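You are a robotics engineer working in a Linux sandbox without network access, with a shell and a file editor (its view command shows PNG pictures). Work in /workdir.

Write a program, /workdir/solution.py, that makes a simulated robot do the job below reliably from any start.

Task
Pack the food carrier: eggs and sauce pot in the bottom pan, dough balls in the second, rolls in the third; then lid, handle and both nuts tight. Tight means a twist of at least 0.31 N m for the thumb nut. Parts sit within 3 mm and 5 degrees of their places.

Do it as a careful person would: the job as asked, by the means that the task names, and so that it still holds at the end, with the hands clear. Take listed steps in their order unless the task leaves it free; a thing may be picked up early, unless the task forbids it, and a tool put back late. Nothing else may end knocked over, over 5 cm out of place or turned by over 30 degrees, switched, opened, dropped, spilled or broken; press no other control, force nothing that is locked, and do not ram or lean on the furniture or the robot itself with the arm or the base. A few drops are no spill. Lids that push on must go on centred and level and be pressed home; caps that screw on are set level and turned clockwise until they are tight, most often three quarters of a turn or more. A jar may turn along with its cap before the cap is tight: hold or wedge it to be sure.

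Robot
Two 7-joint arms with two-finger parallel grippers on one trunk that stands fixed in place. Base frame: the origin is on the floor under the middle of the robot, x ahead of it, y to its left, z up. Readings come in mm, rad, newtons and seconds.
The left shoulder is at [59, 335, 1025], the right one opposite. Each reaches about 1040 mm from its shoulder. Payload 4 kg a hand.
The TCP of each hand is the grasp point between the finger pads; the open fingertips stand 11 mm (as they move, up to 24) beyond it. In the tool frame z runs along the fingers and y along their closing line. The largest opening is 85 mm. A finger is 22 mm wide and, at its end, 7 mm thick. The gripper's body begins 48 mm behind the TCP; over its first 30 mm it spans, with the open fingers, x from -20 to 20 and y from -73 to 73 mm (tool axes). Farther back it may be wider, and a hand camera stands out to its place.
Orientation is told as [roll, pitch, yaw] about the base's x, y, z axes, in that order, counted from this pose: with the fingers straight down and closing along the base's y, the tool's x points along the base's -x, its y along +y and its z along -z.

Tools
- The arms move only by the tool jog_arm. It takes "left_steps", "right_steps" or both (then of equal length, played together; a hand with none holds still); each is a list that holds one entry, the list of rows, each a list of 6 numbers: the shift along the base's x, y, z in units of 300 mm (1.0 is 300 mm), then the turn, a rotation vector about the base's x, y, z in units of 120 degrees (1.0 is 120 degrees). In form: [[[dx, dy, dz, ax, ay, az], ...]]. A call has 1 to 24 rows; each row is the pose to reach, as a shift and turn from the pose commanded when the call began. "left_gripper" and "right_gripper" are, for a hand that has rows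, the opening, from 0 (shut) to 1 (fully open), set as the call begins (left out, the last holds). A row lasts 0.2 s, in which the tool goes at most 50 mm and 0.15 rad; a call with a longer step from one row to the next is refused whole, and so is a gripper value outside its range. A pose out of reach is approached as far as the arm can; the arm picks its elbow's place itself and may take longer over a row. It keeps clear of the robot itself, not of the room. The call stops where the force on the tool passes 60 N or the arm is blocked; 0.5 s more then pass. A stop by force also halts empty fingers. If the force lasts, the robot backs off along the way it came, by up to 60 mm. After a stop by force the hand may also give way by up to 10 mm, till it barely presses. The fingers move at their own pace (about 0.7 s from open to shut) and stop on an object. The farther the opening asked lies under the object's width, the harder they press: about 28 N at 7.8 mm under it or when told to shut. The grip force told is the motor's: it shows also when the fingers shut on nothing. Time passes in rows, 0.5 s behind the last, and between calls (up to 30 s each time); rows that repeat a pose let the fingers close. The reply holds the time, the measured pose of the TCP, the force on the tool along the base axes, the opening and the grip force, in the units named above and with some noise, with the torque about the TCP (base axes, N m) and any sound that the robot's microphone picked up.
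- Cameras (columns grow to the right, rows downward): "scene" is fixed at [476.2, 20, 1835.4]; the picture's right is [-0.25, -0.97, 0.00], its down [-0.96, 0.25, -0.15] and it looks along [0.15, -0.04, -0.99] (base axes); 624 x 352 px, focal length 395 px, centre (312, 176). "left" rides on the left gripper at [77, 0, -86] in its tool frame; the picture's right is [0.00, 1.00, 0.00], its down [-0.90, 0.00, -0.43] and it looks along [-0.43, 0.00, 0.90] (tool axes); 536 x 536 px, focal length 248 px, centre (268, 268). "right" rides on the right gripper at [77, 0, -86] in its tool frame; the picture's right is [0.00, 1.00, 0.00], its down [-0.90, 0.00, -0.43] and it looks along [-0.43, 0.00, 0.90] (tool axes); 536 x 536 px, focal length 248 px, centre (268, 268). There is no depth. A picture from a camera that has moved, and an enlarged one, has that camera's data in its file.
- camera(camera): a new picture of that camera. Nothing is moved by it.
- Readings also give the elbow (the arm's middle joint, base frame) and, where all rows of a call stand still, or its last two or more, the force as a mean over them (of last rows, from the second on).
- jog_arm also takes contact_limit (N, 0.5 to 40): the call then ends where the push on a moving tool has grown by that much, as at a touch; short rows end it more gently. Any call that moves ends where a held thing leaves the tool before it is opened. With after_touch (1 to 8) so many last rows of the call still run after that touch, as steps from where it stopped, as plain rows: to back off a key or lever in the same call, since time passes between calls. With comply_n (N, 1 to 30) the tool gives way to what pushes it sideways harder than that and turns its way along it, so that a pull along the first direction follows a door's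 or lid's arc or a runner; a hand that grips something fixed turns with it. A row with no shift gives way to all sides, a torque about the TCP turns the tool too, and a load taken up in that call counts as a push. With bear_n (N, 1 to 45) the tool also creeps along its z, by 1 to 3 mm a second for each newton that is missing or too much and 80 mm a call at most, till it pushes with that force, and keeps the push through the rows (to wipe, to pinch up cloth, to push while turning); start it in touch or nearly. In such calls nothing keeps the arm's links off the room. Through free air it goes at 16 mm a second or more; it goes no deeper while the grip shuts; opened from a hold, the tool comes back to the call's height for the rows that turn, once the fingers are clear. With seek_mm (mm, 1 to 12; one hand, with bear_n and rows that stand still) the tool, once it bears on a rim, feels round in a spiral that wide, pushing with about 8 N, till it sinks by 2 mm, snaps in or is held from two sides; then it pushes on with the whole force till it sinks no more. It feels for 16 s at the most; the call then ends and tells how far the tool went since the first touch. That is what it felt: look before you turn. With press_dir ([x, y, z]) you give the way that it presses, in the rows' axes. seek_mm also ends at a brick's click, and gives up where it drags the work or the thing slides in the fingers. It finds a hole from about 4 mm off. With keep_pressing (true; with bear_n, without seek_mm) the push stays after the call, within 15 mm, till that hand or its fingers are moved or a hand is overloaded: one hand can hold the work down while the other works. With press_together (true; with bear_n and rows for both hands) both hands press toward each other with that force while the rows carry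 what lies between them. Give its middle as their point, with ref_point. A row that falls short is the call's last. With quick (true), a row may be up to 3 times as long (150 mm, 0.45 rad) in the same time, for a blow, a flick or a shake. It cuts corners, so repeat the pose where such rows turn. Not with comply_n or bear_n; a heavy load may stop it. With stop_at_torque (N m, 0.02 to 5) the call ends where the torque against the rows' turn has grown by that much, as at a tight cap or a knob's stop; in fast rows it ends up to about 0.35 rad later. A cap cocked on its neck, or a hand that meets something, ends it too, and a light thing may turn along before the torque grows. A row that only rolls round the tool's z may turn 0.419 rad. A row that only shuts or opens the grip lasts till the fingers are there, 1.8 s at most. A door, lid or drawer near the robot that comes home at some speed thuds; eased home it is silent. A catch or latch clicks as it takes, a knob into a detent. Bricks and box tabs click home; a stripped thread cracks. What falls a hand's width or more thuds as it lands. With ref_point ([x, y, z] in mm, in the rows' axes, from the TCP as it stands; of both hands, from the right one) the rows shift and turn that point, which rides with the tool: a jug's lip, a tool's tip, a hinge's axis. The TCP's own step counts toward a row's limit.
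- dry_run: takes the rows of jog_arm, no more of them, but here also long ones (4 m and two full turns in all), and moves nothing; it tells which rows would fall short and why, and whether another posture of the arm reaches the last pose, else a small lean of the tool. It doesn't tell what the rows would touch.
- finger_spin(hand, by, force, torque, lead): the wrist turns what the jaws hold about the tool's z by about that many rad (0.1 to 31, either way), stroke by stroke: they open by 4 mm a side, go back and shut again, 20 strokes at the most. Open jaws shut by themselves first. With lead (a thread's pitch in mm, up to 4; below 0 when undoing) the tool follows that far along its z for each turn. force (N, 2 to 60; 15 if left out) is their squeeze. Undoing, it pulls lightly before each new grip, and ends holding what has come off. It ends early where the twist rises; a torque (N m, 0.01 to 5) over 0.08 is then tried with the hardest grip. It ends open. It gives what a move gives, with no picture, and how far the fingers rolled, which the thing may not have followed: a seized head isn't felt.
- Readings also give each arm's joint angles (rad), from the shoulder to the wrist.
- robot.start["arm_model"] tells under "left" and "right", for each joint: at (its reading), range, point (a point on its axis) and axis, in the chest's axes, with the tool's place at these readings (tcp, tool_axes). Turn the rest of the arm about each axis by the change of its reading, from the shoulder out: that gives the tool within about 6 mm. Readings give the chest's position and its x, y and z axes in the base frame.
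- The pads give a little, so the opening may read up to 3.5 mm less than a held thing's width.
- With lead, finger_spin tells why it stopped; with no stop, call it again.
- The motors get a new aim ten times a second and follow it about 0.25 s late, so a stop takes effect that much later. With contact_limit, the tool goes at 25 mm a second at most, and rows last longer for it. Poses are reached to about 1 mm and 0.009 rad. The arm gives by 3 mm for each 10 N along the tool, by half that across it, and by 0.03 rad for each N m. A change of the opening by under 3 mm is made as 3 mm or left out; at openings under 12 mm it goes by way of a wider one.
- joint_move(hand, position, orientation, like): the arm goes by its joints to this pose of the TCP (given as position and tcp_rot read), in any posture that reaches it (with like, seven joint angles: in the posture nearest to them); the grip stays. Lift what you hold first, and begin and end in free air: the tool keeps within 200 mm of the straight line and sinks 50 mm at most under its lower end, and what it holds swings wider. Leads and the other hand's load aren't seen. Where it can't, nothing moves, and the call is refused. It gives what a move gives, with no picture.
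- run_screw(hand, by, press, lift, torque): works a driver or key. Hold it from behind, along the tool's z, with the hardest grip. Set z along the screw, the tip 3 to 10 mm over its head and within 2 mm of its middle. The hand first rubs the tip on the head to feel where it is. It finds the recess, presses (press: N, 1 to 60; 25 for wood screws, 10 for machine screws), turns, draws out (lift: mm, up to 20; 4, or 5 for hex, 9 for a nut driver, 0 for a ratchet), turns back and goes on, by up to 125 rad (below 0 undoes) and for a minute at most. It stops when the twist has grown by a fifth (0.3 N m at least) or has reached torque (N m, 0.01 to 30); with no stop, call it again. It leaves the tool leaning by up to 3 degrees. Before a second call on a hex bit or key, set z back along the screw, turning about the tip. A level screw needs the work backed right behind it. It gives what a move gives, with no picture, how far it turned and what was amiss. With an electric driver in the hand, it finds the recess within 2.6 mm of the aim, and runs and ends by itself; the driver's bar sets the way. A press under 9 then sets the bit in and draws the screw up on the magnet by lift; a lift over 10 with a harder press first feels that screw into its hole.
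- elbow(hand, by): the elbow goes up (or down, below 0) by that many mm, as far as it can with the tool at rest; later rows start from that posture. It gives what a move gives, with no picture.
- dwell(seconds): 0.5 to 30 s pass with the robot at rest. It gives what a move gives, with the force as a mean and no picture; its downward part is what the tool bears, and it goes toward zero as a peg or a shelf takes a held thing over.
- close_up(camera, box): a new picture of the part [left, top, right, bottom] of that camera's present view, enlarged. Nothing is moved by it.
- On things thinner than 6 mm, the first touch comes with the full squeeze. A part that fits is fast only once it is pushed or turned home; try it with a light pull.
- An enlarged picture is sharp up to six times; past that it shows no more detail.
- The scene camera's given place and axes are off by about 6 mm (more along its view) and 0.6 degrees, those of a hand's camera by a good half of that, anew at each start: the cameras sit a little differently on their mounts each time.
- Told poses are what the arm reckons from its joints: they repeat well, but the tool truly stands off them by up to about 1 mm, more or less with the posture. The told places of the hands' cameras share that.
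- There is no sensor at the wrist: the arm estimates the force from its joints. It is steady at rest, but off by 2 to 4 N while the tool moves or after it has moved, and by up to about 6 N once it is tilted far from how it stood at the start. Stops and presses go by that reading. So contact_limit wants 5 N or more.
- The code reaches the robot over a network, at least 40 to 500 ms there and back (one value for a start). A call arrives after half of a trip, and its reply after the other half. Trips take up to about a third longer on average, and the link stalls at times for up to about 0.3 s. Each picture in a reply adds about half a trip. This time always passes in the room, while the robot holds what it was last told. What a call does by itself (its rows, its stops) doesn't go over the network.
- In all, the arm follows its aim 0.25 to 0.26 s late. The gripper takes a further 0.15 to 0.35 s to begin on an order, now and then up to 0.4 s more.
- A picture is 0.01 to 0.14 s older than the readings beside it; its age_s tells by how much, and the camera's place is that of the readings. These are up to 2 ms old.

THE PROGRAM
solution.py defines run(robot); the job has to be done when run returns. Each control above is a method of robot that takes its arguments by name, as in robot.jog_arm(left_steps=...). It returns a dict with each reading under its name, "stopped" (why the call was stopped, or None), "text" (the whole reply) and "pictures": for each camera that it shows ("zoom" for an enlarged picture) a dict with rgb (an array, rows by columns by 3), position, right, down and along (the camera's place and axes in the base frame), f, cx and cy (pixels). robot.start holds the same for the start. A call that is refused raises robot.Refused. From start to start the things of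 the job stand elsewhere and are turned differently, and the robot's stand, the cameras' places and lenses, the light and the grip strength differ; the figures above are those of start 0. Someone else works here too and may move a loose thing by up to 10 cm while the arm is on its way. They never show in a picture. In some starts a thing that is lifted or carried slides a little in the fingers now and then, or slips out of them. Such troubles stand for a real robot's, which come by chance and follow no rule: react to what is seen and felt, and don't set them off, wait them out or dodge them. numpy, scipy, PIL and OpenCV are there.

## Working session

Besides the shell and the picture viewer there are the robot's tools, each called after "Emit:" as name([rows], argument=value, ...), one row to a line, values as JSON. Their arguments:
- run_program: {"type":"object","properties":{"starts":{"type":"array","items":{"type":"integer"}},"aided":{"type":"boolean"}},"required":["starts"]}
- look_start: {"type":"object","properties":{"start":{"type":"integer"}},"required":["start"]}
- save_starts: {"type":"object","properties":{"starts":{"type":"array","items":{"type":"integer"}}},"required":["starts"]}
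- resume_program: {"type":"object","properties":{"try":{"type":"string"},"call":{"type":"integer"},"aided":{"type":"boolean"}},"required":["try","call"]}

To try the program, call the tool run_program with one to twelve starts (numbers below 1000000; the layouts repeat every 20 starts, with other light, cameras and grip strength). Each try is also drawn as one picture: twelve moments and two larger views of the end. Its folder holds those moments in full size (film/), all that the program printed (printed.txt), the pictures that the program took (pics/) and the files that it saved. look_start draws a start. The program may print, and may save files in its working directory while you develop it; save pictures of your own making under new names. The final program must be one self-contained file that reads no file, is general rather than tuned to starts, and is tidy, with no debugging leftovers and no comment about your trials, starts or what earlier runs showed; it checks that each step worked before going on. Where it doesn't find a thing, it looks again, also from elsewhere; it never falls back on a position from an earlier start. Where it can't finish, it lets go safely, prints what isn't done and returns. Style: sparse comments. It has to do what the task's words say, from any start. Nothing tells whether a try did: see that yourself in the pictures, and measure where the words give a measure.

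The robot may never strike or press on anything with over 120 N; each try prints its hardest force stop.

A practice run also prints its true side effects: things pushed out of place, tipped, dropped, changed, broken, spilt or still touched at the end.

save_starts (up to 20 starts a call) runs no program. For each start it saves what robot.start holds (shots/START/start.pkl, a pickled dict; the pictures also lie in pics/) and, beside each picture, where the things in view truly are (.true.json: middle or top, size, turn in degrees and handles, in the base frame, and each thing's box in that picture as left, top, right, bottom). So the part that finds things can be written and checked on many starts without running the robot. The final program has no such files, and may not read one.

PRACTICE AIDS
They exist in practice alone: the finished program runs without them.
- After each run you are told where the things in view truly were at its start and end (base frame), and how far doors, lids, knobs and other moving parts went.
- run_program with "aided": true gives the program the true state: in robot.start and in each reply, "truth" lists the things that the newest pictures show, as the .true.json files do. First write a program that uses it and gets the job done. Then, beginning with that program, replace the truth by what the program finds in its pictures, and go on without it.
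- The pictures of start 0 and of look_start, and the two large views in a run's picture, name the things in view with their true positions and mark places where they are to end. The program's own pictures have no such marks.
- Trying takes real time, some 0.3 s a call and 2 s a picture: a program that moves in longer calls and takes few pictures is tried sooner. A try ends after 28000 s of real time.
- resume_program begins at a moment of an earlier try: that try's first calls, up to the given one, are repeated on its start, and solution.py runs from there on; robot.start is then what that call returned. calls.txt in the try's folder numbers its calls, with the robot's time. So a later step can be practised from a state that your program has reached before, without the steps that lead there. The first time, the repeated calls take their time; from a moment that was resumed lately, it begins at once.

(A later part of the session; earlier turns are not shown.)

Emit:
run_program(starts=[300,301,302,303,304,305,306,307,308,309,310,311])

```text
start 300: the program ran to its end; ended at 1109 s after 640 calls; force stops 0; side effects: none; picture: runs/043_start300/film.png
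truly, at the start (base frame, mm): stacking pan middle [629.0, 305.0, 757.0], turned -90.0 degrees; stacking pan middle [799.0, 305.0, 757.0], turned -90.0 degrees; boiled egg middle [594.0, -113.0, 748.0], turned -88.0 degrees; boiled egg middle [594.0, -198.0, 748.0], turned -88.0 degrees; sauce pot middle [594.0, -280.0, 747.0], turned -90.0 degrees; dough ball middle [678.0, -107.0, 745.0], turned -84.0 degrees; dough ball middle [678.0, -182.0, 745.0], turned -84.0 degrees; dough ball middle [678.0, -257.0, 745.0], turned -84.0 degrees; knotted roll middle [674.0, -345.0, 748.0], turned -90.0 degrees; knotted roll middle [764.0, -345.0, 748.0], turned -90.0 degrees; carrier lid middle [804.0, -175.0, 742.0], turned -90.0 degrees; carrier handle middle [744.0, 450.0, 763.0], turned 0.0 degrees; thumb nut middle [614.0, 140.0, 736.0], turned -90.0 degrees; thumb nut middle [614.0, 75.0, 736.0], turned -90.0 degrees; carrier parts board middle [714.0, 40.0, 725.0], turned -90.0 degrees; bottom pan middle [789.0, 40.0, 839.0], turned -90.0 degrees
truly, at the end (base frame, mm): stacking pan middle [790.0, 38.0, 871.0], turned -91.0 degrees; stacking pan middle [790.0, 38.0, 818.0], turned -91.0 degrees; carrier lid middle [791.0, 39.0, 908.0], turned -92.0 degrees; carrier handle middle [790.0, 40.0, 937.0], turned -90.0 degrees; thumb nut middle [791.0, 122.0, 937.0], turned -86.0 degrees; thumb nut middle [789.0, -44.0, 937.0], turned -156.0 degrees; carrier parts board middle [714.0, 40.0, 725.0], turned -90.0 degrees; bottom pan middle [790.0, 39.0, 839.0], turned -91.0 degrees
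The carrier is packed.

start 301: the program ran to its end; ended at 1043 s after 591 calls; force stops 0; side effects: none; picture: runs/043_start301/film.png
truly, at the start (base frame, mm): stacking pan middle [629.0, 305.0, 757.0], turned -90.0 degrees; stacking pan middle [799.0, 305.0, 757.0], turned -90.0 degrees; boiled egg middle [594.0, -113.0, 748.0], turned -88.0 degrees; boiled egg middle [594.0, -198.0, 748.0], turned -88.0 degrees; sauce pot middle [594.0, -280.0, 747.0], turned -90.0 degrees; dough ball middle [678.0, -107.0, 745.0], turned -84.0 degrees; dough ball middle [678.0, -182.0, 745.0], turned -84.0 degrees; dough ball middle [678.0, -257.0, 745.0], turned -84.0 degrees; knotted roll middle [674.0, -345.0, 748.0], turned -90.0 degrees; knotted roll middle [764.0, -345.0, 748.0], turned -90.0 degrees; carrier lid middle [804.0, -175.0, 742.0], turned -90.0 degrees; carrier handle middle [744.0, 450.0, 763.0], turned 0.0 degrees; thumb nut middle [614.0, 140.0, 736.0], turned -90.0 degrees; thumb nut middle [614.0, 75.0, 736.0], turned -90.0 degrees; carrier parts board middle [714.0, 40.0, 725.0], turned -90.0 degrees; bottom pan middle [789.0, 40.0, 839.0], turned -90.0 degrees
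truly, at the end (base frame, mm): stacking pan middle [790.0, 39.0, 871.0], turned -90.0 degrees; stacking pan middle [790.0, 39.0, 818.0], turned -90.0 degrees; carrier lid middle [790.0, 39.0, 908.0], turned -94.0 degrees; carrier handle middle [789.0, 40.0, 937.0], turned -91.0 degrees; thumb nut middle [790.0, 122.0, 937.0], turned -88.0 degrees; thumb nut middle [788.0, -44.0, 937.0], turned -107.0 degrees; carrier parts board middle [714.0, 40.0, 725.0], turned -90.0 degrees; bottom pan middle [789.0, 39.0, 839.0], turned -91.0 degrees
The carrier is packed.

start 302: the program ran to its end; ended at 199 s after 131 calls; force stops 0; side effects: carrier ball is still touched; picture: runs/043_start302/film.png
truly, at the start (base frame, mm): stacking pan middle [629.0, 305.0, 757.0], turned -90.0 degrees; stacking pan middle [799.0, 305.0, 757.0], turned -90.0 degrees; boiled egg middle [594.0, -113.0, 748.0], turned -88.0 degrees; boiled egg middle [594.0, -198.0, 748.0], turned -88.0 degrees; sauce pot middle [594.0, -280.0, 747.0], turned -90.0 degrees; dough ball middle [678.0, -107.0, 745.0], turned -84.0 degrees; dough ball middle [678.0, -182.0, 745.0], turned -84.0 degrees; dough ball middle [678.0, -257.0, 745.0], turned -84.0 degrees; knotted roll middle [674.0, -345.0, 748.0], turned -90.0 degrees; knotted roll middle [764.0, -345.0, 748.0], turned -90.0 degrees; carrier lid middle [804.0, -175.0, 742.0], turned -90.0 degrees; carrier handle middle [744.0, 450.0, 763.0], turned 0.0 degrees; thumb nut middle [614.0, 140.0, 736.0], turned -90.0 degrees; thumb nut middle [614.0, 75.0, 736.0], turned -90.0 degrees; carrier parts board middle [714.0, 40.0, 725.0], turned -90.0 degrees; bottom pan middle [789.0, 40.0, 839.0], turned -90.0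 degrees
truly, at the end (base frame, mm): stacking pan middle [629.0, 305.0, 757.0], turned -90.0 degrees; stacking pan middle [789.0, 39.0, 818.0], turned -90.0 degrees; dough ball middle [755.0, 23.0, 817.0], turned -87.0 degrees; dough ball middle [678.0, -182.0, 745.0], turned -84.0 degrees; dough ball middle [678.0, -257.0, 745.0], turned -84.0 degrees; knotted roll middle [674.0, -345.0, 748.0], turned -90.0 degrees; knotted roll middle [764.0, -345.0, 748.0], turned -90.0 degrees; carrier lid middle [804.0, -175.0, 742.0], turned -90.0 degrees; carrier handle middle [744.0, 450.0, 763.0], turned 0.0 degrees; thumb nut middle [614.0, 140.0, 736.0], turned -90.0 degrees; thumb nut middle [614.0, 75.0, 736.0], turned -90.0 degrees; bottom pan middle [789.0, 40.0, 839.0], turned -90.0 degrees; carrier parts board middle [714.0, 40.0, 725.0], turned -90.0 degrees; food carrier leaflet middle [1000.0, 48.0, 853.0], turned -92.0 degrees
dough balls: the ball slipped out; trying again
Stopped: no clear way for the right hand
Stopped: no clear way for the right hand
Not done: dough balls, third pan, rolls, lid, handle, nuts

start 303: the program ran to its end; ended at 1206 s after 624 calls; force stops 0; side effects: none; picture: runs/043_start303/film.png
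truly, at the start (base frame, mm): stacking pan middle [629.0, 305.0, 757.0], turned -90.0 degrees; stacking pan middle [799.0, 305.0, 757.0], turned -90.0 degrees; boiled egg middle [594.0, -113.0, 748.0], turned -88.0 degrees; boiled egg middle [594.0, -198.0, 748.0], turned -88.0 degrees; sauce pot middle [594.0, -280.0, 747.0], turned -90.0 degrees; dough ball middle [678.0, -107.0, 745.0], turned -84.0 degrees; dough ball middle [678.0, -182.0, 745.0], turned -84.0 degrees; dough ball middle [678.0, -257.0, 745.0], turned -84.0 degrees; knotted roll middle [674.0, -345.0, 748.0], turned -90.0 degrees; knotted roll middle [764.0, -345.0, 748.0], turned -90.0 degrees; carrier lid middle [804.0, -175.0, 742.0], turned -90.0 degrees; carrier handle middle [744.0, 450.0, 763.0], turned 0.0 degrees; thumb nut middle [614.0, 140.0, 736.0], turned -90.0 degrees; thumb nut middle [614.0, 75.0, 736.0], turned -90.0 degrees; carrier parts board middle [714.0, 40.0, 725.0], turned -90.0 degrees; bottom pan middle [789.0, 40.0, 839.0], turned -90.0 degrees
truly, at the end (base frame, mm): stacking pan middle [790.0, 39.0, 871.0], turned -91.0 degrees; stacking pan middle [790.0, 39.0, 818.0], turned -90.0 degrees; carrier lid middle [791.0, 40.0, 908.0], turned -87.0 degrees; carrier handle middle [789.0, 39.0, 937.0], turned -90.0 degrees; thumb nut middle [790.0, 122.0, 937.0], turned -86.0 degrees; thumb nut middle [788.0, -44.0, 937.0], turned -153.0 degrees; carrier parts board middle [714.0, 40.0, 725.0], turned -90.0 degrees; bottom pan middle [789.0, 39.0, 839.0], turned -91.0 degrees
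The carrier is packed.

start 304: the program ran to its end; ended at 1067 s after 634 calls; force stops 0; side effects: none; picture: runs/043_start304/film.png
truly, at the start (base frame, mm): stacking pan middle [629.0, 305.0, 757.0], turned -90.0 degrees; stacking pan middle [799.0, 305.0, 757.0], turned -90.0 degrees; boiled egg middle [594.0, -113.0, 748.0], turned -88.0 degrees; boiled egg middle [594.0, -198.0, 748.0], turned -88.0 degrees; sauce pot middle [594.0, -280.0, 747.0], turned -90.0 degrees; dough ball middle [678.0, -107.0, 745.0], turned -84.0 degrees; dough ball middle [678.0, -182.0, 745.0], turned -84.0 degrees; dough ball middle [678.0, -257.0, 745.0], turned -84.0 degrees; knotted roll middle [674.0, -345.0, 748.0], turned -90.0 degrees; knotted roll middle [764.0, -345.0, 748.0], turned -90.0 degrees; carrier lid middle [804.0, -175.0, 742.0], turned -90.0 degrees; carrier handle middle [744.0, 450.0, 763.0], turned 0.0 degrees; thumb nut middle [614.0, 140.0, 736.0], turned -90.0 degrees; thumb nut middle [614.0, 75.0, 736.0], turned -90.0 degrees; carrier parts board middle [714.0, 40.0, 725.0], turned -90.0 degrees; bottom pan middle [789.0, 40.0, 839.0], turned -90.0 degrees
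truly, at the end (base frame, mm): stacking pan middle [790.0, 37.0, 871.0], turned -91.0 degrees; stacking pan middle [790.0, 38.0, 818.0], turned -91.0 degrees; carrier lid middle [790.0, 39.0, 908.0], turned -93.0 degrees; carrier handle middle [789.0, 39.0, 937.0], turned -92.0 degrees; thumb nut middle [791.0, 121.0, 937.0], turned -104.0 degrees; thumb nut middle [787.0, -45.0, 937.0], turned -148.0 degrees; carrier parts board middle [714.0, 40.0, 725.0], turned -90.0 degrees; bottom pan middle [789.0, 38.0, 839.0], turned -92.0 degrees
The carrier is packed.

start 305: the program ran to its end; ended at 682 s after 379 calls; force stops 0; side effects: none; picture: runs/043_start305/film.png
truly, at the start (base frame, mm): stacking pan middle [629.0, 305.0, 757.0], turned -90.0 degrees; stacking pan middle [799.0, 305.0, 757.0], turned -90.0 degrees; boiled egg middle [594.0, -113.0, 748.0], turned -88.0 degrees; boiled egg middle [594.0, -198.0, 748.0], turned -88.0 degrees; sauce pot middle [594.0, -280.0, 747.0], turned -90.0 degrees; dough ball middle [678.0, -107.0, 745.0], turned -84.0 degrees; dough ball middle [678.0, -182.0, 745.0], turned -84.0 degrees; dough ball middle [678.0, -257.0, 745.0], turned -84.0 degrees; knotted roll middle [674.0, -345.0, 748.0], turned -90.0 degrees; knotted roll middle [764.0, -345.0, 748.0], turned -90.0 degrees; carrier lid middle [804.0, -175.0, 742.0], turned -90.0 degrees; carrier handle middle [744.0, 450.0, 763.0], turned 0.0 degrees; thumb nut middle [614.0, 140.0, 736.0], turned -90.0 degrees; thumb nut middle [614.0, 75.0, 736.0], turned -90.0 degrees; carrier parts board middle [714.0, 40.0, 725.0], turned -90.0 degrees; bottom pan middle [789.0, 40.0, 839.0], turned -90.0 degrees
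truly, at the end (base frame, mm): stacking pan middle [790.0, 39.0, 871.0], turned -90.0 degrees; stacking pan middle [790.0, 38.0, 818.0], turned -90.0 degrees; knotted roll middle [674.0, -345.0, 748.0], turned -90.0 degrees; knotted roll middle [777.0, 35.0, 866.0], turned -100.0 degrees; carrier lid middle [804.0, -175.0, 742.0], turned -90.0 degrees; carrier handle middle [744.0, 450.0, 763.0], turned 0.0 degrees; thumb nut middle [614.0, 140.0, 736.0], turned -90.0 degrees; thumb nut middle [614.0, 75.0, 736.0], turned -90.0 degrees; carrier parts board middle [714.0, 40.0, 725.0], turned -90.0 degrees; bottom pan middle [789.0, 39.0, 839.0], turned -90.0 degrees
rolls: no room for the roll; trying again
rolls: no room for the roll; trying again
rolls: no room for the roll; trying again
Stopped: no room for the roll
Not done: rolls, lid, handle, nuts

start 306: the program ran to its end; ended at 1006 s after 624 calls; force stops 0; side effects: none; picture: runs/043_start306/film.png
truly, at the start (base frame, mm): stacking pan middle [629.0, 305.0, 757.0], turned -90.0 degrees; stacking pan middle [799.0, 305.0, 757.0], turned -90.0 degrees; boiled egg middle [594.0, -113.0, 748.0], turned -88.0 degrees; boiled egg middle [594.0, -198.0, 748.0], turned -88.0 degrees; sauce pot middle [594.0, -280.0, 747.0], turned -90.0 degrees; dough ball middle [678.0, -107.0, 745.0], turned -84.0 degrees; dough ball middle [678.0, -182.0, 745.0], turned -84.0 degrees; dough ball middle [678.0, -257.0, 745.0], turned -84.0 degrees; knotted roll middle [674.0, -345.0, 748.0], turned -90.0 degrees; knotted roll middle [764.0, -345.0, 748.0], turned -90.0 degrees; carrier lid middle [804.0, -175.0, 742.0], turned -90.0 degrees; carrier handle middle [744.0, 450.0, 763.0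], turned 0.0 degrees; thumb nut middle [614.0, 140.0, 736.0], turned -90.0 degrees; thumb nut middle [614.0, 75.0, 736.0], turned -90.0 degrees; carrier parts board middle [714.0, 40.0, 725.0], turned -90.0 degrees; bottom pan middle [789.0, 40.0, 839.0], turned -90.0 degrees
truly, at the end (base frame, mm): stacking pan middle [790.0, 39.0, 871.0], turned -90.0 degrees; stacking pan middle [790.0, 39.0, 818.0], turned -90.0 degrees; carrier lid middle [791.0, 39.0, 908.0], turned -88.0 degrees; carrier handle middle [790.0, 39.0, 937.0], turned -90.0 degrees; thumb nut middle [790.0, 122.0, 937.0], turned -82.0 degrees; thumb nut middle [789.0, -44.0, 937.0], turned -113.0 degrees; carrier parts board middle [714.0, 40.0, 725.0], turned -90.0 degrees; bottom pan middle [789.0, 39.0, 839.0], turned -90.0 degrees
The carrier is packed.

start 307: the program ran to its end; ended at 987 s after 593 calls; force stops 0; side effects: none; picture: runs/043_start307/film.png
truly, at the start (base frame, mm): stacking pan middle [629.0, 305.0, 757.0], turned -90.0 degrees; stacking pan middle [799.0, 305.0, 757.0], turned -90.0 degrees; boiled egg middle [594.0, -113.0, 748.0], turned -88.0 degrees; boiled egg middle [594.0, -198.0, 748.0], turned -88.0 degrees; sauce pot middle [594.0, -280.0, 747.0], turned -90.0 degrees; dough ball middle [678.0, -107.0, 745.0], turned -84.0 degrees; dough ball middle [678.0, -182.0, 745.0], turned -84.0 degrees; dough ball middle [678.0, -257.0, 745.0], turned -84.0 degrees; knotted roll middle [674.0, -345.0, 748.0], turned -90.0 degrees; knotted roll middle [764.0, -345.0, 748.0], turned -90.0 degrees; carrier lid middle [804.0, -175.0, 742.0], turned -90.0 degrees; carrier handle middle [744.0, 450.0, 763.0], turned 0.0 degrees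; thumb nut middle [614.0, 140.0, 736.0], turned -90.0 degrees; thumb nut middle [614.0, 75.0, 736.0], turned -90.0 degrees; carrier parts board middle [714.0, 40.0, 725.0], turned -90.0 degrees; bottom pan middle [789.0, 40.0, 839.0], turned -90.0 degrees
truly, at the end (base frame, mm): stacking pan middle [790.0, 39.0, 871.0], turned -90.0 degrees; stacking pan middle [790.0, 39.0, 818.0], turned -90.0 degrees; carrier lid middle [790.0, 40.0, 908.0], turned -90.0 degrees; carrier handle middle [789.0, 40.0, 937.0], turned -91.0 degrees; thumb nut middle [790.0, 122.0, 937.0], turned -91.0 degrees; thumb nut middle [789.0, -44.0, 937.0], turned -118.0 degrees; carrier parts board middle [714.0, 40.0, 725.0], turned -90.0 degrees; bottom pan middle [789.0, 39.0, 839.0], turned -90.0 degrees
The carrier is packed.

start 308: the program ran to its end; ended at 966 s after 604 calls; force stops 0; side effects: none; picture: runs/043_start308/film.png
truly, at the start (base frame, mm): stacking pan middle [629.0, 305.0, 757.0], turned -90.0 degrees; stacking pan middle [799.0, 305.0, 757.0], turned -90.0 degrees; boiled egg middle [594.0, -113.0, 748.0], turned -88.0 degrees; boiled egg middle [594.0, -198.0, 748.0], turned -88.0 degrees; sauce pot middle [594.0, -280.0, 747.0], turned -90.0 degrees; dough ball middle [678.0, -107.0, 745.0], turned -84.0 degrees; dough ball middle [678.0, -182.0, 745.0], turned -84.0 degrees; dough ball middle [678.0, -257.0, 745.0], turned -84.0 degrees; knotted roll middle [674.0, -345.0, 748.0], turned -90.0 degrees; knotted roll middle [764.0, -345.0, 748.0], turned -90.0 degrees; carrier lid middle [804.0, -175.0, 742.0], turned -90.0 degrees; carrier handle middle [744.0, 450.0, 763.0], turned 0.0 degrees; thumb nut middle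 [614.0, 140.0, 736.0], turned -90.0 degrees; thumb nut middle [614.0, 75.0, 736.0], turned -90.0 degrees; carrier parts board middle [714.0, 40.0, 725.0], turned -90.0 degrees; bottom pan middle [789.0, 40.0, 839.0], turned -90.0 degrees
truly, at the end (base frame, mm): stacking pan middle [790.0, 39.0, 871.0], turned -91.0 degrees; stacking pan middle [789.0, 38.0, 818.0], turned -90.0 degrees; carrier lid middle [789.0, 40.0, 908.0], turned -90.0 degrees; carrier handle middle [789.0, 39.0, 937.0], turned -91.0 degrees; thumb nut middle [789.0, 122.0, 937.0], turned -87.0 degrees; thumb nut middle [788.0, -44.0, 937.0], turned -142.0 degrees; carrier parts board middle [714.0, 40.0, 725.0], turned -90.0 degrees; bottom pan middle [789.0, 39.0, 839.0], turned -90.0 degrees
The carrier is packed.

start 309: the program ran to its end; ended at 926 s after 563 calls; force stops 0; side effects: none; picture: runs/043_start309/film.png
truly, at the start (base frame, mm): stacking pan middle [629.0, 305.0, 757.0], turned -90.0 degrees; stacking pan middle [799.0, 305.0, 757.0], turned -90.0 degrees; boiled egg middle [594.0, -113.0, 748.0], turned -88.0 degrees; boiled egg middle [594.0, -198.0, 748.0], turned -88.0 degrees; sauce pot middle [594.0, -280.0, 747.0], turned -90.0 degrees; dough ball middle [678.0, -107.0, 745.0], turned -84.0 degrees; dough ball middle [678.0, -182.0, 745.0], turned -84.0 degrees; dough ball middle [678.0, -257.0, 745.0], turned -84.0 degrees; knotted roll middle [674.0, -345.0, 748.0], turned -90.0 degrees; knotted roll middle [764.0, -345.0, 748.0], turned -90.0 degrees; carrier lid middle [804.0, -175.0, 742.0], turned -90.0 degrees; carrier handle middle [744.0, 450.0, 763.0], turned 0.0 degrees; thumb nut middle [614.0, 140.0, 736.0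], turned -90.0 degrees; thumb nut middle [614.0, 75.0, 736.0], turned -90.0 degrees
truly, at the end (base frame, mm): stacking pan middle [789.0, 39.0, 872.0], turned -90.0 degrees; stacking pan middle [790.0, 38.0, 818.0], turned -90.0 degrees; carrier lid middle [789.0, 40.0, 909.0], turned -90.0 degrees; carrier handle middle [789.0, 40.0, 939.0], turned -90.0 degrees; thumb nut middle [790.0, 122.0, 938.0], turned -79.0 degrees; thumb nut middle [789.0, -44.0, 938.0], turned -170.0 degrees; carrier parts board middle [714.0, 40.0, 725.0], turned -90.0 degrees; bottom pan middle [789.0, 39.0, 839.0], turned -90.0 degrees
The carrier is packed.

start 310: the program ran to its end; ended at 1035 s after 594 calls; force stops 0; side effects: none; picture: runs/043_start310/film.png
truly, at the start (base frame, mm): stacking pan middle [629.0, 305.0, 757.0], turned -90.0 degrees; stacking pan middle [799.0, 305.0, 757.0], turned -90.0 degrees; boiled egg middle [594.0, -113.0, 748.0], turned -88.0 degrees; boiled egg middle [594.0, -198.0, 748.0], turned -88.0 degrees; sauce pot middle [594.0, -280.0, 747.0], turned -90.0 degrees; dough ball middle [678.0, -107.0, 745.0], turned -84.0 degrees; dough ball middle [678.0, -182.0, 745.0], turned -84.0 degrees; dough ball middle [678.0, -257.0, 745.0], turned -84.0 degrees; knotted roll middle [674.0, -345.0, 748.0], turned -90.0 degrees; knotted roll middle [764.0, -345.0, 748.0], turned -90.0 degrees; carrier lid middle [804.0, -175.0, 742.0], turned -90.0 degrees; carrier handle middle [744.0, 450.0, 763.0], turned 0.0 degrees; thumb nut middle [614.0, 140.0, 736.0], turned -90.0 degrees; thumb nut middle [614.0, 75.0, 736.0], turned -90.0 degrees; carrier parts board middle [714.0, 40.0, 725.0], turned -90.0 degrees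; bottom pan middle [789.0, 40.0, 839.0], turned -90.0 degrees
truly, at the end (base frame, mm): stacking pan middle [790.0, 40.0, 871.0], turned -90.0 degrees; stacking pan middle [790.0, 39.0, 818.0], turned -90.0 degrees; carrier lid middle [791.0, 40.0, 908.0], turned -91.0 degrees; carrier handle middle [789.0, 40.0, 937.0], turned -91.0 degrees; thumb nut middle [790.0, 123.0, 937.0], turned -81.0 degrees; thumb nut middle [789.0, -43.0, 937.0], turned -112.0 degrees; carrier parts board middle [714.0, 40.0, 725.0], turned -90.0 degrees; bottom pan middle [789.0, 40.0, 839.0], turned -90.0 degrees
The carrier is packed.

start 311: the program ran to its end; ended at 1101 s after 597 calls; force stops 0; side effects: none; picture: runs/043_start311/film.png
truly, at the start (base frame, mm): stacking pan middle [629.0, 305.0, 757.0], turned -90.0 degrees; stacking pan middle [799.0, 305.0, 757.0], turned -90.0 degrees; boiled egg middle [594.0, -113.0, 748.0], turned -88.0 degrees; boiled egg middle [594.0, -198.0, 748.0], turned -88.0 degrees; sauce pot middle [594.0, -280.0, 747.0], turned -90.0 degrees; dough ball middle [678.0, -107.0, 745.0], turned -84.0 degrees; dough ball middle [678.0, -182.0, 745.0], turned -84.0 degrees; dough ball middle [678.0, -257.0, 745.0], turned -84.0 degrees; knotted roll middle [674.0, -345.0, 748.0], turned -90.0 degrees; knotted roll middle [764.0, -345.0, 748.0], turned -90.0 degrees; carrier lid middle [804.0, -175.0, 742.0], turned -90.0 degrees; carrier handle middle [744.0, 450.0, 763.0], turned 0.0 degrees; thumb nut middle [614.0, 140.0, 736.0], turned -90.0 degrees; thumb nut middle [614.0, 75.0, 736.0], turned -90.0 degrees; carrier parts board middle [714.0, 40.0, 725.0], turned -90.0 degrees; bottom pan middle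 [789.0, 40.0, 839.0], turned -90.0 degrees
truly, at the end (base frame, mm): stacking pan middle [790.0, 39.0, 871.0], turned -90.0 degrees; stacking pan middle [790.0, 39.0, 818.0], turned -90.0 degrees; carrier lid middle [790.0, 40.0, 908.0], turned -89.0 degrees; carrier handle middle [790.0, 40.0, 937.0], turned -90.0 degrees; thumb nut middle [789.0, 122.0, 937.0], turned -86.0 degrees; thumb nut middle [789.0, -44.0, 937.0], turned -113.0 degrees; carrier parts board middle [714.0, 40.0, 725.0], turned -90.0 degrees; bottom pan middle [789.0, 39.0, 839.0], turned -90.0 degrees
The carrier is packed.
```

```bash
cd /workdir; ls runs/043_start302 runs/043_start302/pics | head -80; cat runs/043_start302/printed.txt; tail -30 runs/043_start302/calls.txt | cut -c1-260
```

```text
runs/043_start302:
calls.txt
film
film.png
pics
printed.txt
solution.py

runs/043_start302/pics:
000_left.json
000_left.png
000_right.json
000_right.png
000_scene.json
000_scene.png
007_left.json
007_left.png
008_right.json
008_right.png
011_right.json
011_right.png
012_zoom.json
012_zoom.png
013_zoom.json
013_zoom.png
015_right.json
015_right.png
018_right.json
018_right.png
025_right.json
025_right.png
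033_right.json
033_right.png
034_zoom.json
034_zoom.png
037_right.json
037_right.png
039_right.json
039_right.png
047_right.json
047_right.png
055_right.json
055_right.png
056_zoom.json
056_zoom.png
058_right.json
058_right.png
061_right.json
061_right.png
069_right.json
069_right.png
076_right.json
076_right.png
077_zoom.json
077_zoom.png
081_left.json
081_left.png
082_zoom.json
082_zoom.png
083_zoom.json
083_zoom.png
086_left.json
086_left.png
088_left.json
088_left.png
095_zoom.json
095_zoom.png
096_left.json
096_left.png
102_zoom.json
102_zoom.png
103_left.json
103_left.png
104_zoom.json
104_zoom.png
105_left.json
105_left.png
111_zoom.json
111_zoom.png
112_left.json
dough balls: the ball slipped out; trying again
Stopped: no clear way for the right hand
Stopped: no clear way for the right hand
Not done: dough balls, third pan, rolls, lid, handle, nuts
102 157.1 s camera
103 162.7 s jog_arm
104 162.7 s close_up
105 162.8 s camera
106 164.8 s jog_arm
107 166.2 s jog_arm
108 169.2 s jog_arm
109 169.2 s camera
110 171.9 s jog_arm
111 176.3 s jog_arm
112 176.4 s camera
113 178.0 s jog_arm
114 178.1 s camera
115 178.9 s jog_arm
116 180.8 s jog_arm
117 183.0 s jog_arm
118 183.7 s jog_arm
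119 184.8 s jog_arm
120 186.0 s jog_arm
121 187.1 s jog_arm
122 190.9 s jog_arm
123 191.0 s camera
124 192.8 s jog_arm
125 195.8 s jog_arm
126 195.8 s camera
127 196.6 s jog_arm
128 197.4 s jog_arm
129 197.4 s camera
130 198.4 s jog_arm
131 199.2 s jog_arm
```

View /workdir/runs/043_start302/film.png

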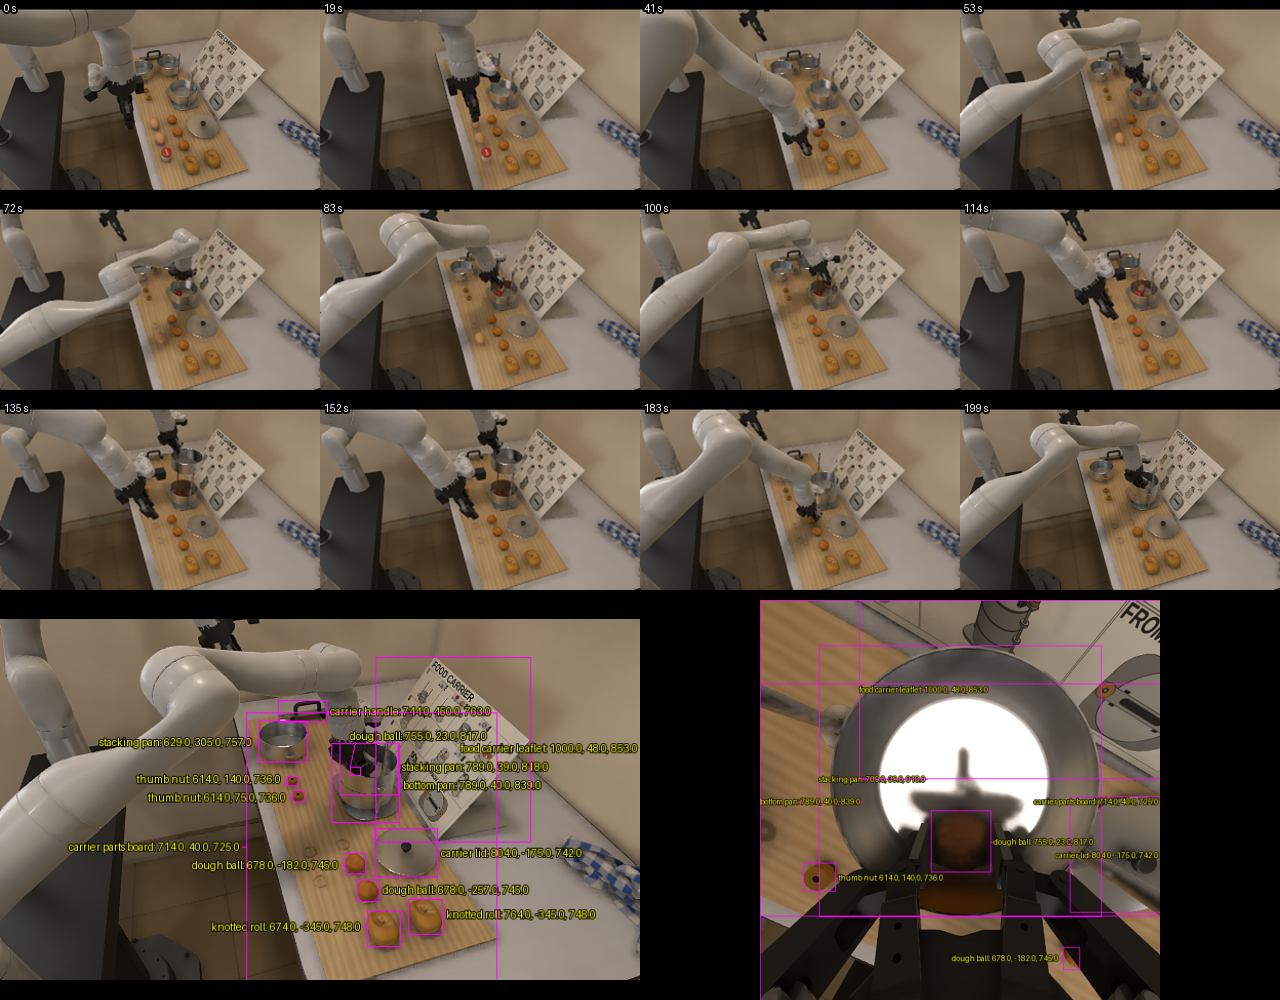

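```bash
cd /workdir; wc -l dev/src/*; cat dev/src/p1*; cat dev/build.sh
```

```text
   90 dev/src/d_log.py
  101 dev/src/p1_geometry.py
  124 dev/src/p2_parts.py
  141 dev/src/p3_camera.py
  413 dev/src/p4_vision.py
  190 dev/src/p5_hand.py
  664 dev/src/p6_job.py
   92 dev/src/t4_truth.py
 1815 total
"""Packs a three-tier food carrier with two arms. Lengths in mm, angles in degrees."""
from functools import partial
from itertools import product, repeat

import cv2
import numpy as np
from scipy.optimize import least_squares
from scipy.spatial.transform import Rotation

# ---------------------------------------------------------------- geometry

UP = np.array([0.0, 0.0, 1.0])
DOWN = np.diag([-1.0, 1.0, -1.0])
norm = np.linalg.norm
inv = np.linalg.inv


class Trouble(Exception):
    """A step did not work out."""


def rot(axis, angle):
    return Rotation.from_euler(axis, angle, degrees=True).as_matrix()


def way(angle):
    a = np.radians(angle)
    return np.stack([np.cos(a), np.sin(a), 0 * a], -1)


def heading(v):
    return np.degrees(np.arctan2(v[1], v[0]))


def wrap(angle, period=360):
    return (angle + period / 2) % period - period / 2


def pose(place=(0, 0, 0), axes=np.eye(3)):
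    T = np.eye(4)
    T[:3, :3], T[:3, 3] = axes, place
    return T


def upright(place, yaw):
    return pose(place, rot('z', yaw))


def aim(yaw, pitch, roll=0):
    """Tool axes of a hand that leans by pitch toward yaw."""
    return rot('z', yaw) @ rot('x', roll) @ rot('y', pitch) @ DOWN


def shifted(T, by):
    T = np.array(T, float)
    T[..., :3, 3] += by
    return T


def at_height(T, z):
    return shifted(T, (z - T[2, 3]) * UP)


def carried(T, points):
    return np.asarray(points, float) @ np.swapaxes(T[..., :3, :3], -1, -2) + T[..., None, :3, 3]


def between(A, B, share):
    turn = Rotation.from_matrix(B[:3, :3] @ A[:3, :3].T).as_rotvec()
    return pose(A[:3, 3] + share * (B[:3, 3] - A[:3, 3]),
                Rotation.from_rotvec(share * turn).as_matrix() @ A[:3, :3])


def difference(A, B):
    """Shift and rotation vector (rad) that take pose A to pose B."""
    return np.r_[B[:3, 3] - A[:3, 3], Rotation.from_matrix(B[:3, :3] @ A[:3, :3].T).as_rotvec()]


def apart(A, B):
    return norm(difference(A, B) * [1, 1, 1, 100, 100, 100])


def divided(poses, step):
    """The poses after the first, with steps short enough for a row."""
    out = []
    for A, B in zip(poses, poses[1:]):
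        d = difference(A, B)
        count = int(max(1, np.ceil(norm(d[:3]) / step), np.ceil(norm(d[3:]) / 0.14)))
        out += [between(A, B, (i + 1) / count) for i in range(count)]
    return out


def ring(radius, z, count=48, centre=(0, 0)):
    return way(np.arange(count) * 360 / count) * radius + [centre[0], centre[1], z]


def line(a, b, step):
    a, b = np.asarray(a, float), np.asarray(b, float)
    return np.linspace(a, b, int(norm(b - a) / step) + 2)


#!/bin/bash
# usage: build.sh truth|dev|final
cd /workdir/dev/src
case $1 in
truth) cat p1_*.py p2_*.py p3_*.py t4_truth.py p5_*.py p6_*.py d_log.py;;
dev) cat p1_*.py p2_*.py p3_*.py p4_*.py p5_*.py p6_*.py d_log.py;;
final) cat p1_*.py p2_*.py p3_*.py p4_*.py p5_*.py p6_*.py;;
esac > /workdir/solution.py
python3 -m py_compile /workdir/solution.py && wc -l /workdir/solution.py
```

```bash
cd /workdir; cat dev/src/p2* dev/src/p3*
```

```text
# ---------------------------------------------------------------- the parts
# A part's frame has its origin under its middle and x along its ears, bar or length.

ROD = 83.0
ROD_TIP = 221.5
FLOOR = 12.0
RIM = 70.1
BOTTOM_RIM = 65.5
PAN_HEIGHT = 58.0
NEST = 4.8
EAR_TOP = 40.0
LID_RIM = 71.3
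LID_LIP = 6.0
LID_TOP = 8.5
BAR_TOP = 26.0
TUBE = 61.5
NUT_HEIGHT = 16.0
PITCH = 1.25
HOLE_TOP = {'pan': EAR_TOP, 'handle': BAR_TOP}


def rim_height(tier):
    return BOTTOM_RIM + tier * (PAN_HEIGHT - NEST)


def floor_height(tier):
    return rim_height(tier) - PAN_HEIGHT + 4 if tier else FLOOR


LID_SEAT = rim_height(2) - LID_LIP
HANDLE_SEAT = LID_SEAT + LID_TOP
NUT_SEAT = HANDLE_SEAT + BAR_TOP

# Half length, half width and height.
FOOD = {'egg': (27.5, 21, 42), 'pot': (21, 21, 39), 'ball': (22, 22, 40), 'roll': (35.5, 27, 40)}
SOFT = ('ball', 'roll')

# Rounded prisms: middle along x, half length of the spine, radius, top, rounding of the top.
SOLIDS = {
    'egg': [(0, 6.5, 21, 42, 20)],
    'pot': [(0, 0, 21, 39, 0)],
    'ball': [(0, 0, 22, 40, 19)],
    'roll': [(0, 8.5, 27, 35, 15), (0, 0, 14, 40, 0)],
    'nut': [(0, 0, 15, 16, 0)],
    'lid': [(0, 0, 71, 9, 0), (0, 0, 12, 28, 0)],
    'handle': [(0, 85, 17, 26, 0), (0, 42, 7, 70, 0)],
    'pan': [(-ROD, 0, 13.5, 40, 0), (ROD, 0, 13.5, 40, 0)],
    'carrier': [(0, 26, 72, 6, 0), (-ROD, 0, 4, ROD_TIP, 0), (ROD, 0, 4, ROD_TIP, 0)],
}
WALLS = {'pan': PAN_HEIGHT, 'carrier': BOTTOM_RIM}


class Thing:
    def __init__(self, kind, T):
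        self.kind, self.pose = kind, T
        self.packed = self.lost = False

    @property
    def place(self):
        return self.pose[:3, 3]

    @property
    def yaw(self):
        return heading(self.pose[:3, 0])

    @property
    def height(self):
        return max([s[3] for s in SOLIDS[self.kind]] + [WALLS.get(self.kind, 0)])

    def distance(self, points):
        """Signed distance of points from the thing and from all that lies under it."""
        local = (points - self.place) @ rot('z', self.yaw)
        x, y, z = local[..., 0], local[..., 1], local[..., 2]
        parts = [(np.hypot(np.maximum(abs(x - mid) - half, 0), y) - radius, z - top, rounding)
                 for mid, half, radius, top, rounding in SOLIDS[self.kind]]
        if self.kind in WALLS:
            parts.append((abs(np.hypot(x, y) - 69.5) - 1.5, z - WALLS[self.kind], 0))
        return np.min([np.hypot(np.maximum(a + r, 0), np.maximum(b + r, 0))
                       + np.minimum(np.maximum(a, b) + r, 0) - r for a, b, r in parts], 0)

    def hull(self):
        """Points round the thing, in its own frame."""
        points = [ring(70, z, 36) for z in (0, PAN_HEIGHT) if self.kind in WALLS]
        for mid, half, radius, top, _ in SOLIDS[self.kind]:
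            points += [ring(radius, z, 16, (mid + x, 0)) for z in (0, top) for x in (-half, 0, half)]
        return np.vstack(points)


def clearance(points, things):
    """Least distance from the things, for each set of points."""
    least = np.full(points.shape[:-2], 60.0)
    low, high = points.reshape(-1, 3).min(0), points.reshape(-1, 3).max(0)
    for thing in things:
        if norm((thing.place - np.clip(thing.place, low, high))[:2]) < 160:
            least = np.minimum(least, thing.distance(points).min(-1))
    return least


# ---------------------------------------------------------------- the gripper

def fingertip(gap):
    """How far the fingertips stand beyond the TCP."""
    return np.sqrt(57.5 ** 2 - (gap / 2 - 5.7) ** 2) - 32.8


def finger_slabs(gap):
    """One side of the gripper as slabs: half thickness in x, outline in y and z."""
    h, t = gap / 2, fingertip(gap)
    return [(11, [(h, t - 48), (h, t), (h + 7.5, t), (h + 13.3, t - 13), (h + 13.3, t - 39)]),
            (11, [(h + 13.3, t - 39), (h + 31, t - 48), (h + 31, t - 60), (62 + gap / 7, -88), (0, -95), (0, -48)]),
            (19, [(h, t - 48), (h + 14, t - 48), (30, -90), (5, -90)])]


def hand_points(gap):
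    points = np.vstack([line((x, *a), (x, *b), step)
                        for (half, outline), step in zip(finger_slabs(gap), (7, 7, 20)) for x in (-half, half)
                        for a, b in zip(outline[:4], outline[1:5])])
    points = np.unique(points.round(3), axis=0)
    body = [ring(48, z, 18) for z in (-110, -150, -190, -230)]
    camera = [(x, y, z) for x in (60, 94) for y in (-17, 0, 17) for z in (-76, -100)]
    bar = [(77, y, z) for y in range(-48, 49, 16) for z in (-148, -178)]
    return np.vstack([points, points * [1, -1, 1], *body, camera, bar])


# ---------------------------------------------------------------- the hand cameras

CAMERA = pose((76.8, 0, -85.85), rot('y', -25.5) @ rot('z', 90))
FOCAL, MIDDLE = 248.2, 268.0
CONTRAST = np.float32([1, 3, 1.5])

# Edges of one half of the open gripper in the tool frame, dark on the right as the camera sees them.
OUTLINE = np.array([
    [10.61, -49.13, 9.27, 10.18, -42.75, 9.74], [9.57, -42.67, 11.7, -7.93, -42.49, 11.09],
    [-10.22, -42.59, 8.79, -10.47, -42.61, -24.17], [17.14, -31.02, -46.59, 17.34, -21.15, -58.11],
    [10.64, -14.98, -47.84, 10.58, -8.22, -47.82], [10.52, -6.38, -48.19, 10.54, -1.56, -49.5],
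    [7.58, -55.82, -22.22, 7.53, -55.76, -10.39], [7.61, -66.14, -32.56, 7.61, -60.98, -30.67]])


def sample(image, uv):
    flat = (uv.reshape(-1, 2) - 0.5).astype(np.float32)
    rows = np.resize(flat, (len(flat) // 256 + 1, 256, 2))
    values = cv2.remap(image, rows, None, cv2.INTER_LINEAR, borderMode=cv2.BORDER_REPLICATE)
    return values.reshape(-1, *image.shape[2:])[:len(flat)].reshape(uv.shape[:-1] + image.shape[2:])


def blur(image, sigma):
    return cv2.GaussianBlur(image, (0, 0), sigma)


def across(a, b):
    """Unit normals of the picture's lines from a to b."""
    d = b - a
    return np.stack([d[..., 1], -d[..., 0]], -1) / np.maximum(norm(d, axis=-1), 1e-9)[..., None]


def peak(profiles, offsets):
    i = np.clip(profiles.argmax(1), 1, len(offsets) - 2)
    a, b, c = (profiles[np.arange(len(i)), i + k] for k in (-1, 0, 1))
    fine = np.clip(0.5 * (a - c) / np.minimum(a - 2 * b + c, -1e-9), -1, 1)
    return offsets[i] + fine * (offsets[1] - offsets[0]), b


def camera_mount(picture):
    """Where the camera truly sits on the hand, from its picture of the open gripper."""
    half = np.vstack([np.linspace(e[:3], e[3:], 6) for e in OUTLINE])
    along = np.repeat(OUTLINE[:, 3:] - OUTLINE[:, :3], 6, 0) * 0.01
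    points = np.vstack([half, half * [1, -1, 1]])
    ahead = points + np.vstack([along, along * [-1, 1, -1]])
    grey = blur(picture['rgb'].astype(np.float32).mean(2), 0.6)

    def mount(m):
        return pose(CAMERA[:3, 3] + m[:3] + [0.2, 0, -0.15], CAMERA[:3, :3] @ Rotation.from_rotvec(m[3:6]).as_matrix())

    def pixels(points, m):
        local = carried(inv(mount(m)), points)
        return [picture['cx'], picture['cy']] + picture['f'] * local[..., :2] / local[..., 2:]

    m = np.zeros(7)
    normals = across(pixels(points, m), pixels(ahead, m))
    shifts = np.stack(np.meshgrid(*[np.arange(-13, 13.1, 1)] * 3), -1).reshape(-1, 3)
    uv, soft = pixels(points - shifts[:, None], m), blur(np.log(grey + 20), 1.5)
    contrast = sample(soft, uv + 2.5 * normals) - sample(soft, uv - 2.5 * normals)
    m[:3] = shifts[np.clip(contrast, -0.5, 0.8).mean(1).argmax()]
    for reach in (4, 3, 2, 1.5, 1.5):
        uv = pixels(points, m)
        normals = across(uv, pixels(ahead, m))
        offsets = np.arange(-reach, reach + 0.01, 0.25)
        scan = uv[:, None] + normals[:, None] * offsets[:, None]
        side = across(0 * normals, normals)[:, None]
        slope = np.mean([sample(grey, scan + k * side + normals[:, None] / 2)
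                         - sample(grey, scan + k * side - normals[:, None] / 2) for k in (-1, 0, 1)], 0)
        offset, strength = peak(slope, offsets)
        edges = uv + normals * offset[:, None]

        def misfit(m):
            r = (((pixels(points, m) - edges) * normals).sum(1) + m[6]) * (strength > 10) / 0.3
            return np.r_[np.sign(r) * np.sqrt(0.6 * np.log1p(r * r / 0.6)), m / [3, 3, 3, 0.005, 0.005, 0.005, 0.3]]

        m = least_squares(misfit, m, x_scale=[1, 1, 1, 0.01, 0.01, 0.01, 1], max_nfev=15).x
    return mount(m)


class View:
    """A picture, the camera's pose for it, and which of its pixels the gripper leaves free."""

    def __init__(self, picture, tool, mount, gap, tint):
        self.pose = tool @ mount
        self.f, self.middle = picture['f'], np.array([picture['cx'], picture['cy']])
        self.zoom = self.f / FOCAL
        red, green, blue = np.log(blur(picture['rgb'].astype(np.float32), 0.7) + 8).transpose(2, 0, 1)
        # Lightness, redness and yellowness.
        self.tones = np.dstack([green, red - green, green - blue])
        self.tint = tint
        self.fields = {}
        free = np.ones(green.shape, np.uint8)
        for half, outline in finger_slabs(gap):
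            for side in (-1, 1):
                corners = [(x, side * y, z) for x in (-half, half) for y, z in outline]
                cv2.fillConvexPoly(free, self.shadow(carried(tool, corners)), 0)
        size = int(5 * self.zoom ** 0.5) | 1
        self.free = cv2.erode(free, np.ones((size, size)), borderType=cv2.BORDER_CONSTANT,
                              borderValue=0).astype(np.float32)

    @property
    def place(self):
        return self.pose[:3, 3]

    def pixels(self, points):
        local = (np.asarray(points, float) - self.place) @ self.pose[:3, :3]
        return self.middle + self.f * local[..., :2] / np.maximum(local[..., 2:], 1)

    def shadow(self, points):
        return cv2.convexHull(self.pixels(points).astype(np.int32))

    def without(self, points):
        """Leaves out what the body round these points hides."""
        cv2.fillConvexPoly(self.free, self.shadow(points), 0)
        return self

    def scale(self, place):
        """Pixels to the millimetre there."""
        return self.f / max((place - self.place) @ self.pose[:3, 2], 30)

    def sees(self, points):
        return sample(self.free, self.pixels(points)) > 0.99

    def colour(self, points):
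        """Redness and yellowness, counted from the board's."""
        return sample(self.tones, self.pixels(points))[..., 1:] - self.tint

    def field(self, warm, width):
        """Edge directions, of up to unit length: of falling redness, or (doubled) of any change."""
        key = warm, max(round(2 * np.log2(width)), 0)
        if key not in self.fields:
            width = 2 ** (key[1] / 2)
            gy, gx = (g * width * CONTRAST for g in np.gradient(blur(self.tones, 0.7 * width), axis=(0, 1)))
            if warm:
                field = -np.dstack([gx[..., 1], gy[..., 1]]) / np.sqrt(gx ** 2 + gy ** 2 + 0.03 ** 2)[..., 1:2]
            else:
                xx, yy, xy = (blur(t.sum(2), 0.5 * width) for t in (gx * gx, gy * gy, gx * gy))
                field = np.dstack([xx - yy, 2 * xy]) / (xx + yy + 0.035 ** 2)[..., None]
            self.fields[key] = np.dstack([field * self.free[..., None], self.free]).astype(np.float32)
        return self.fields[key]
```

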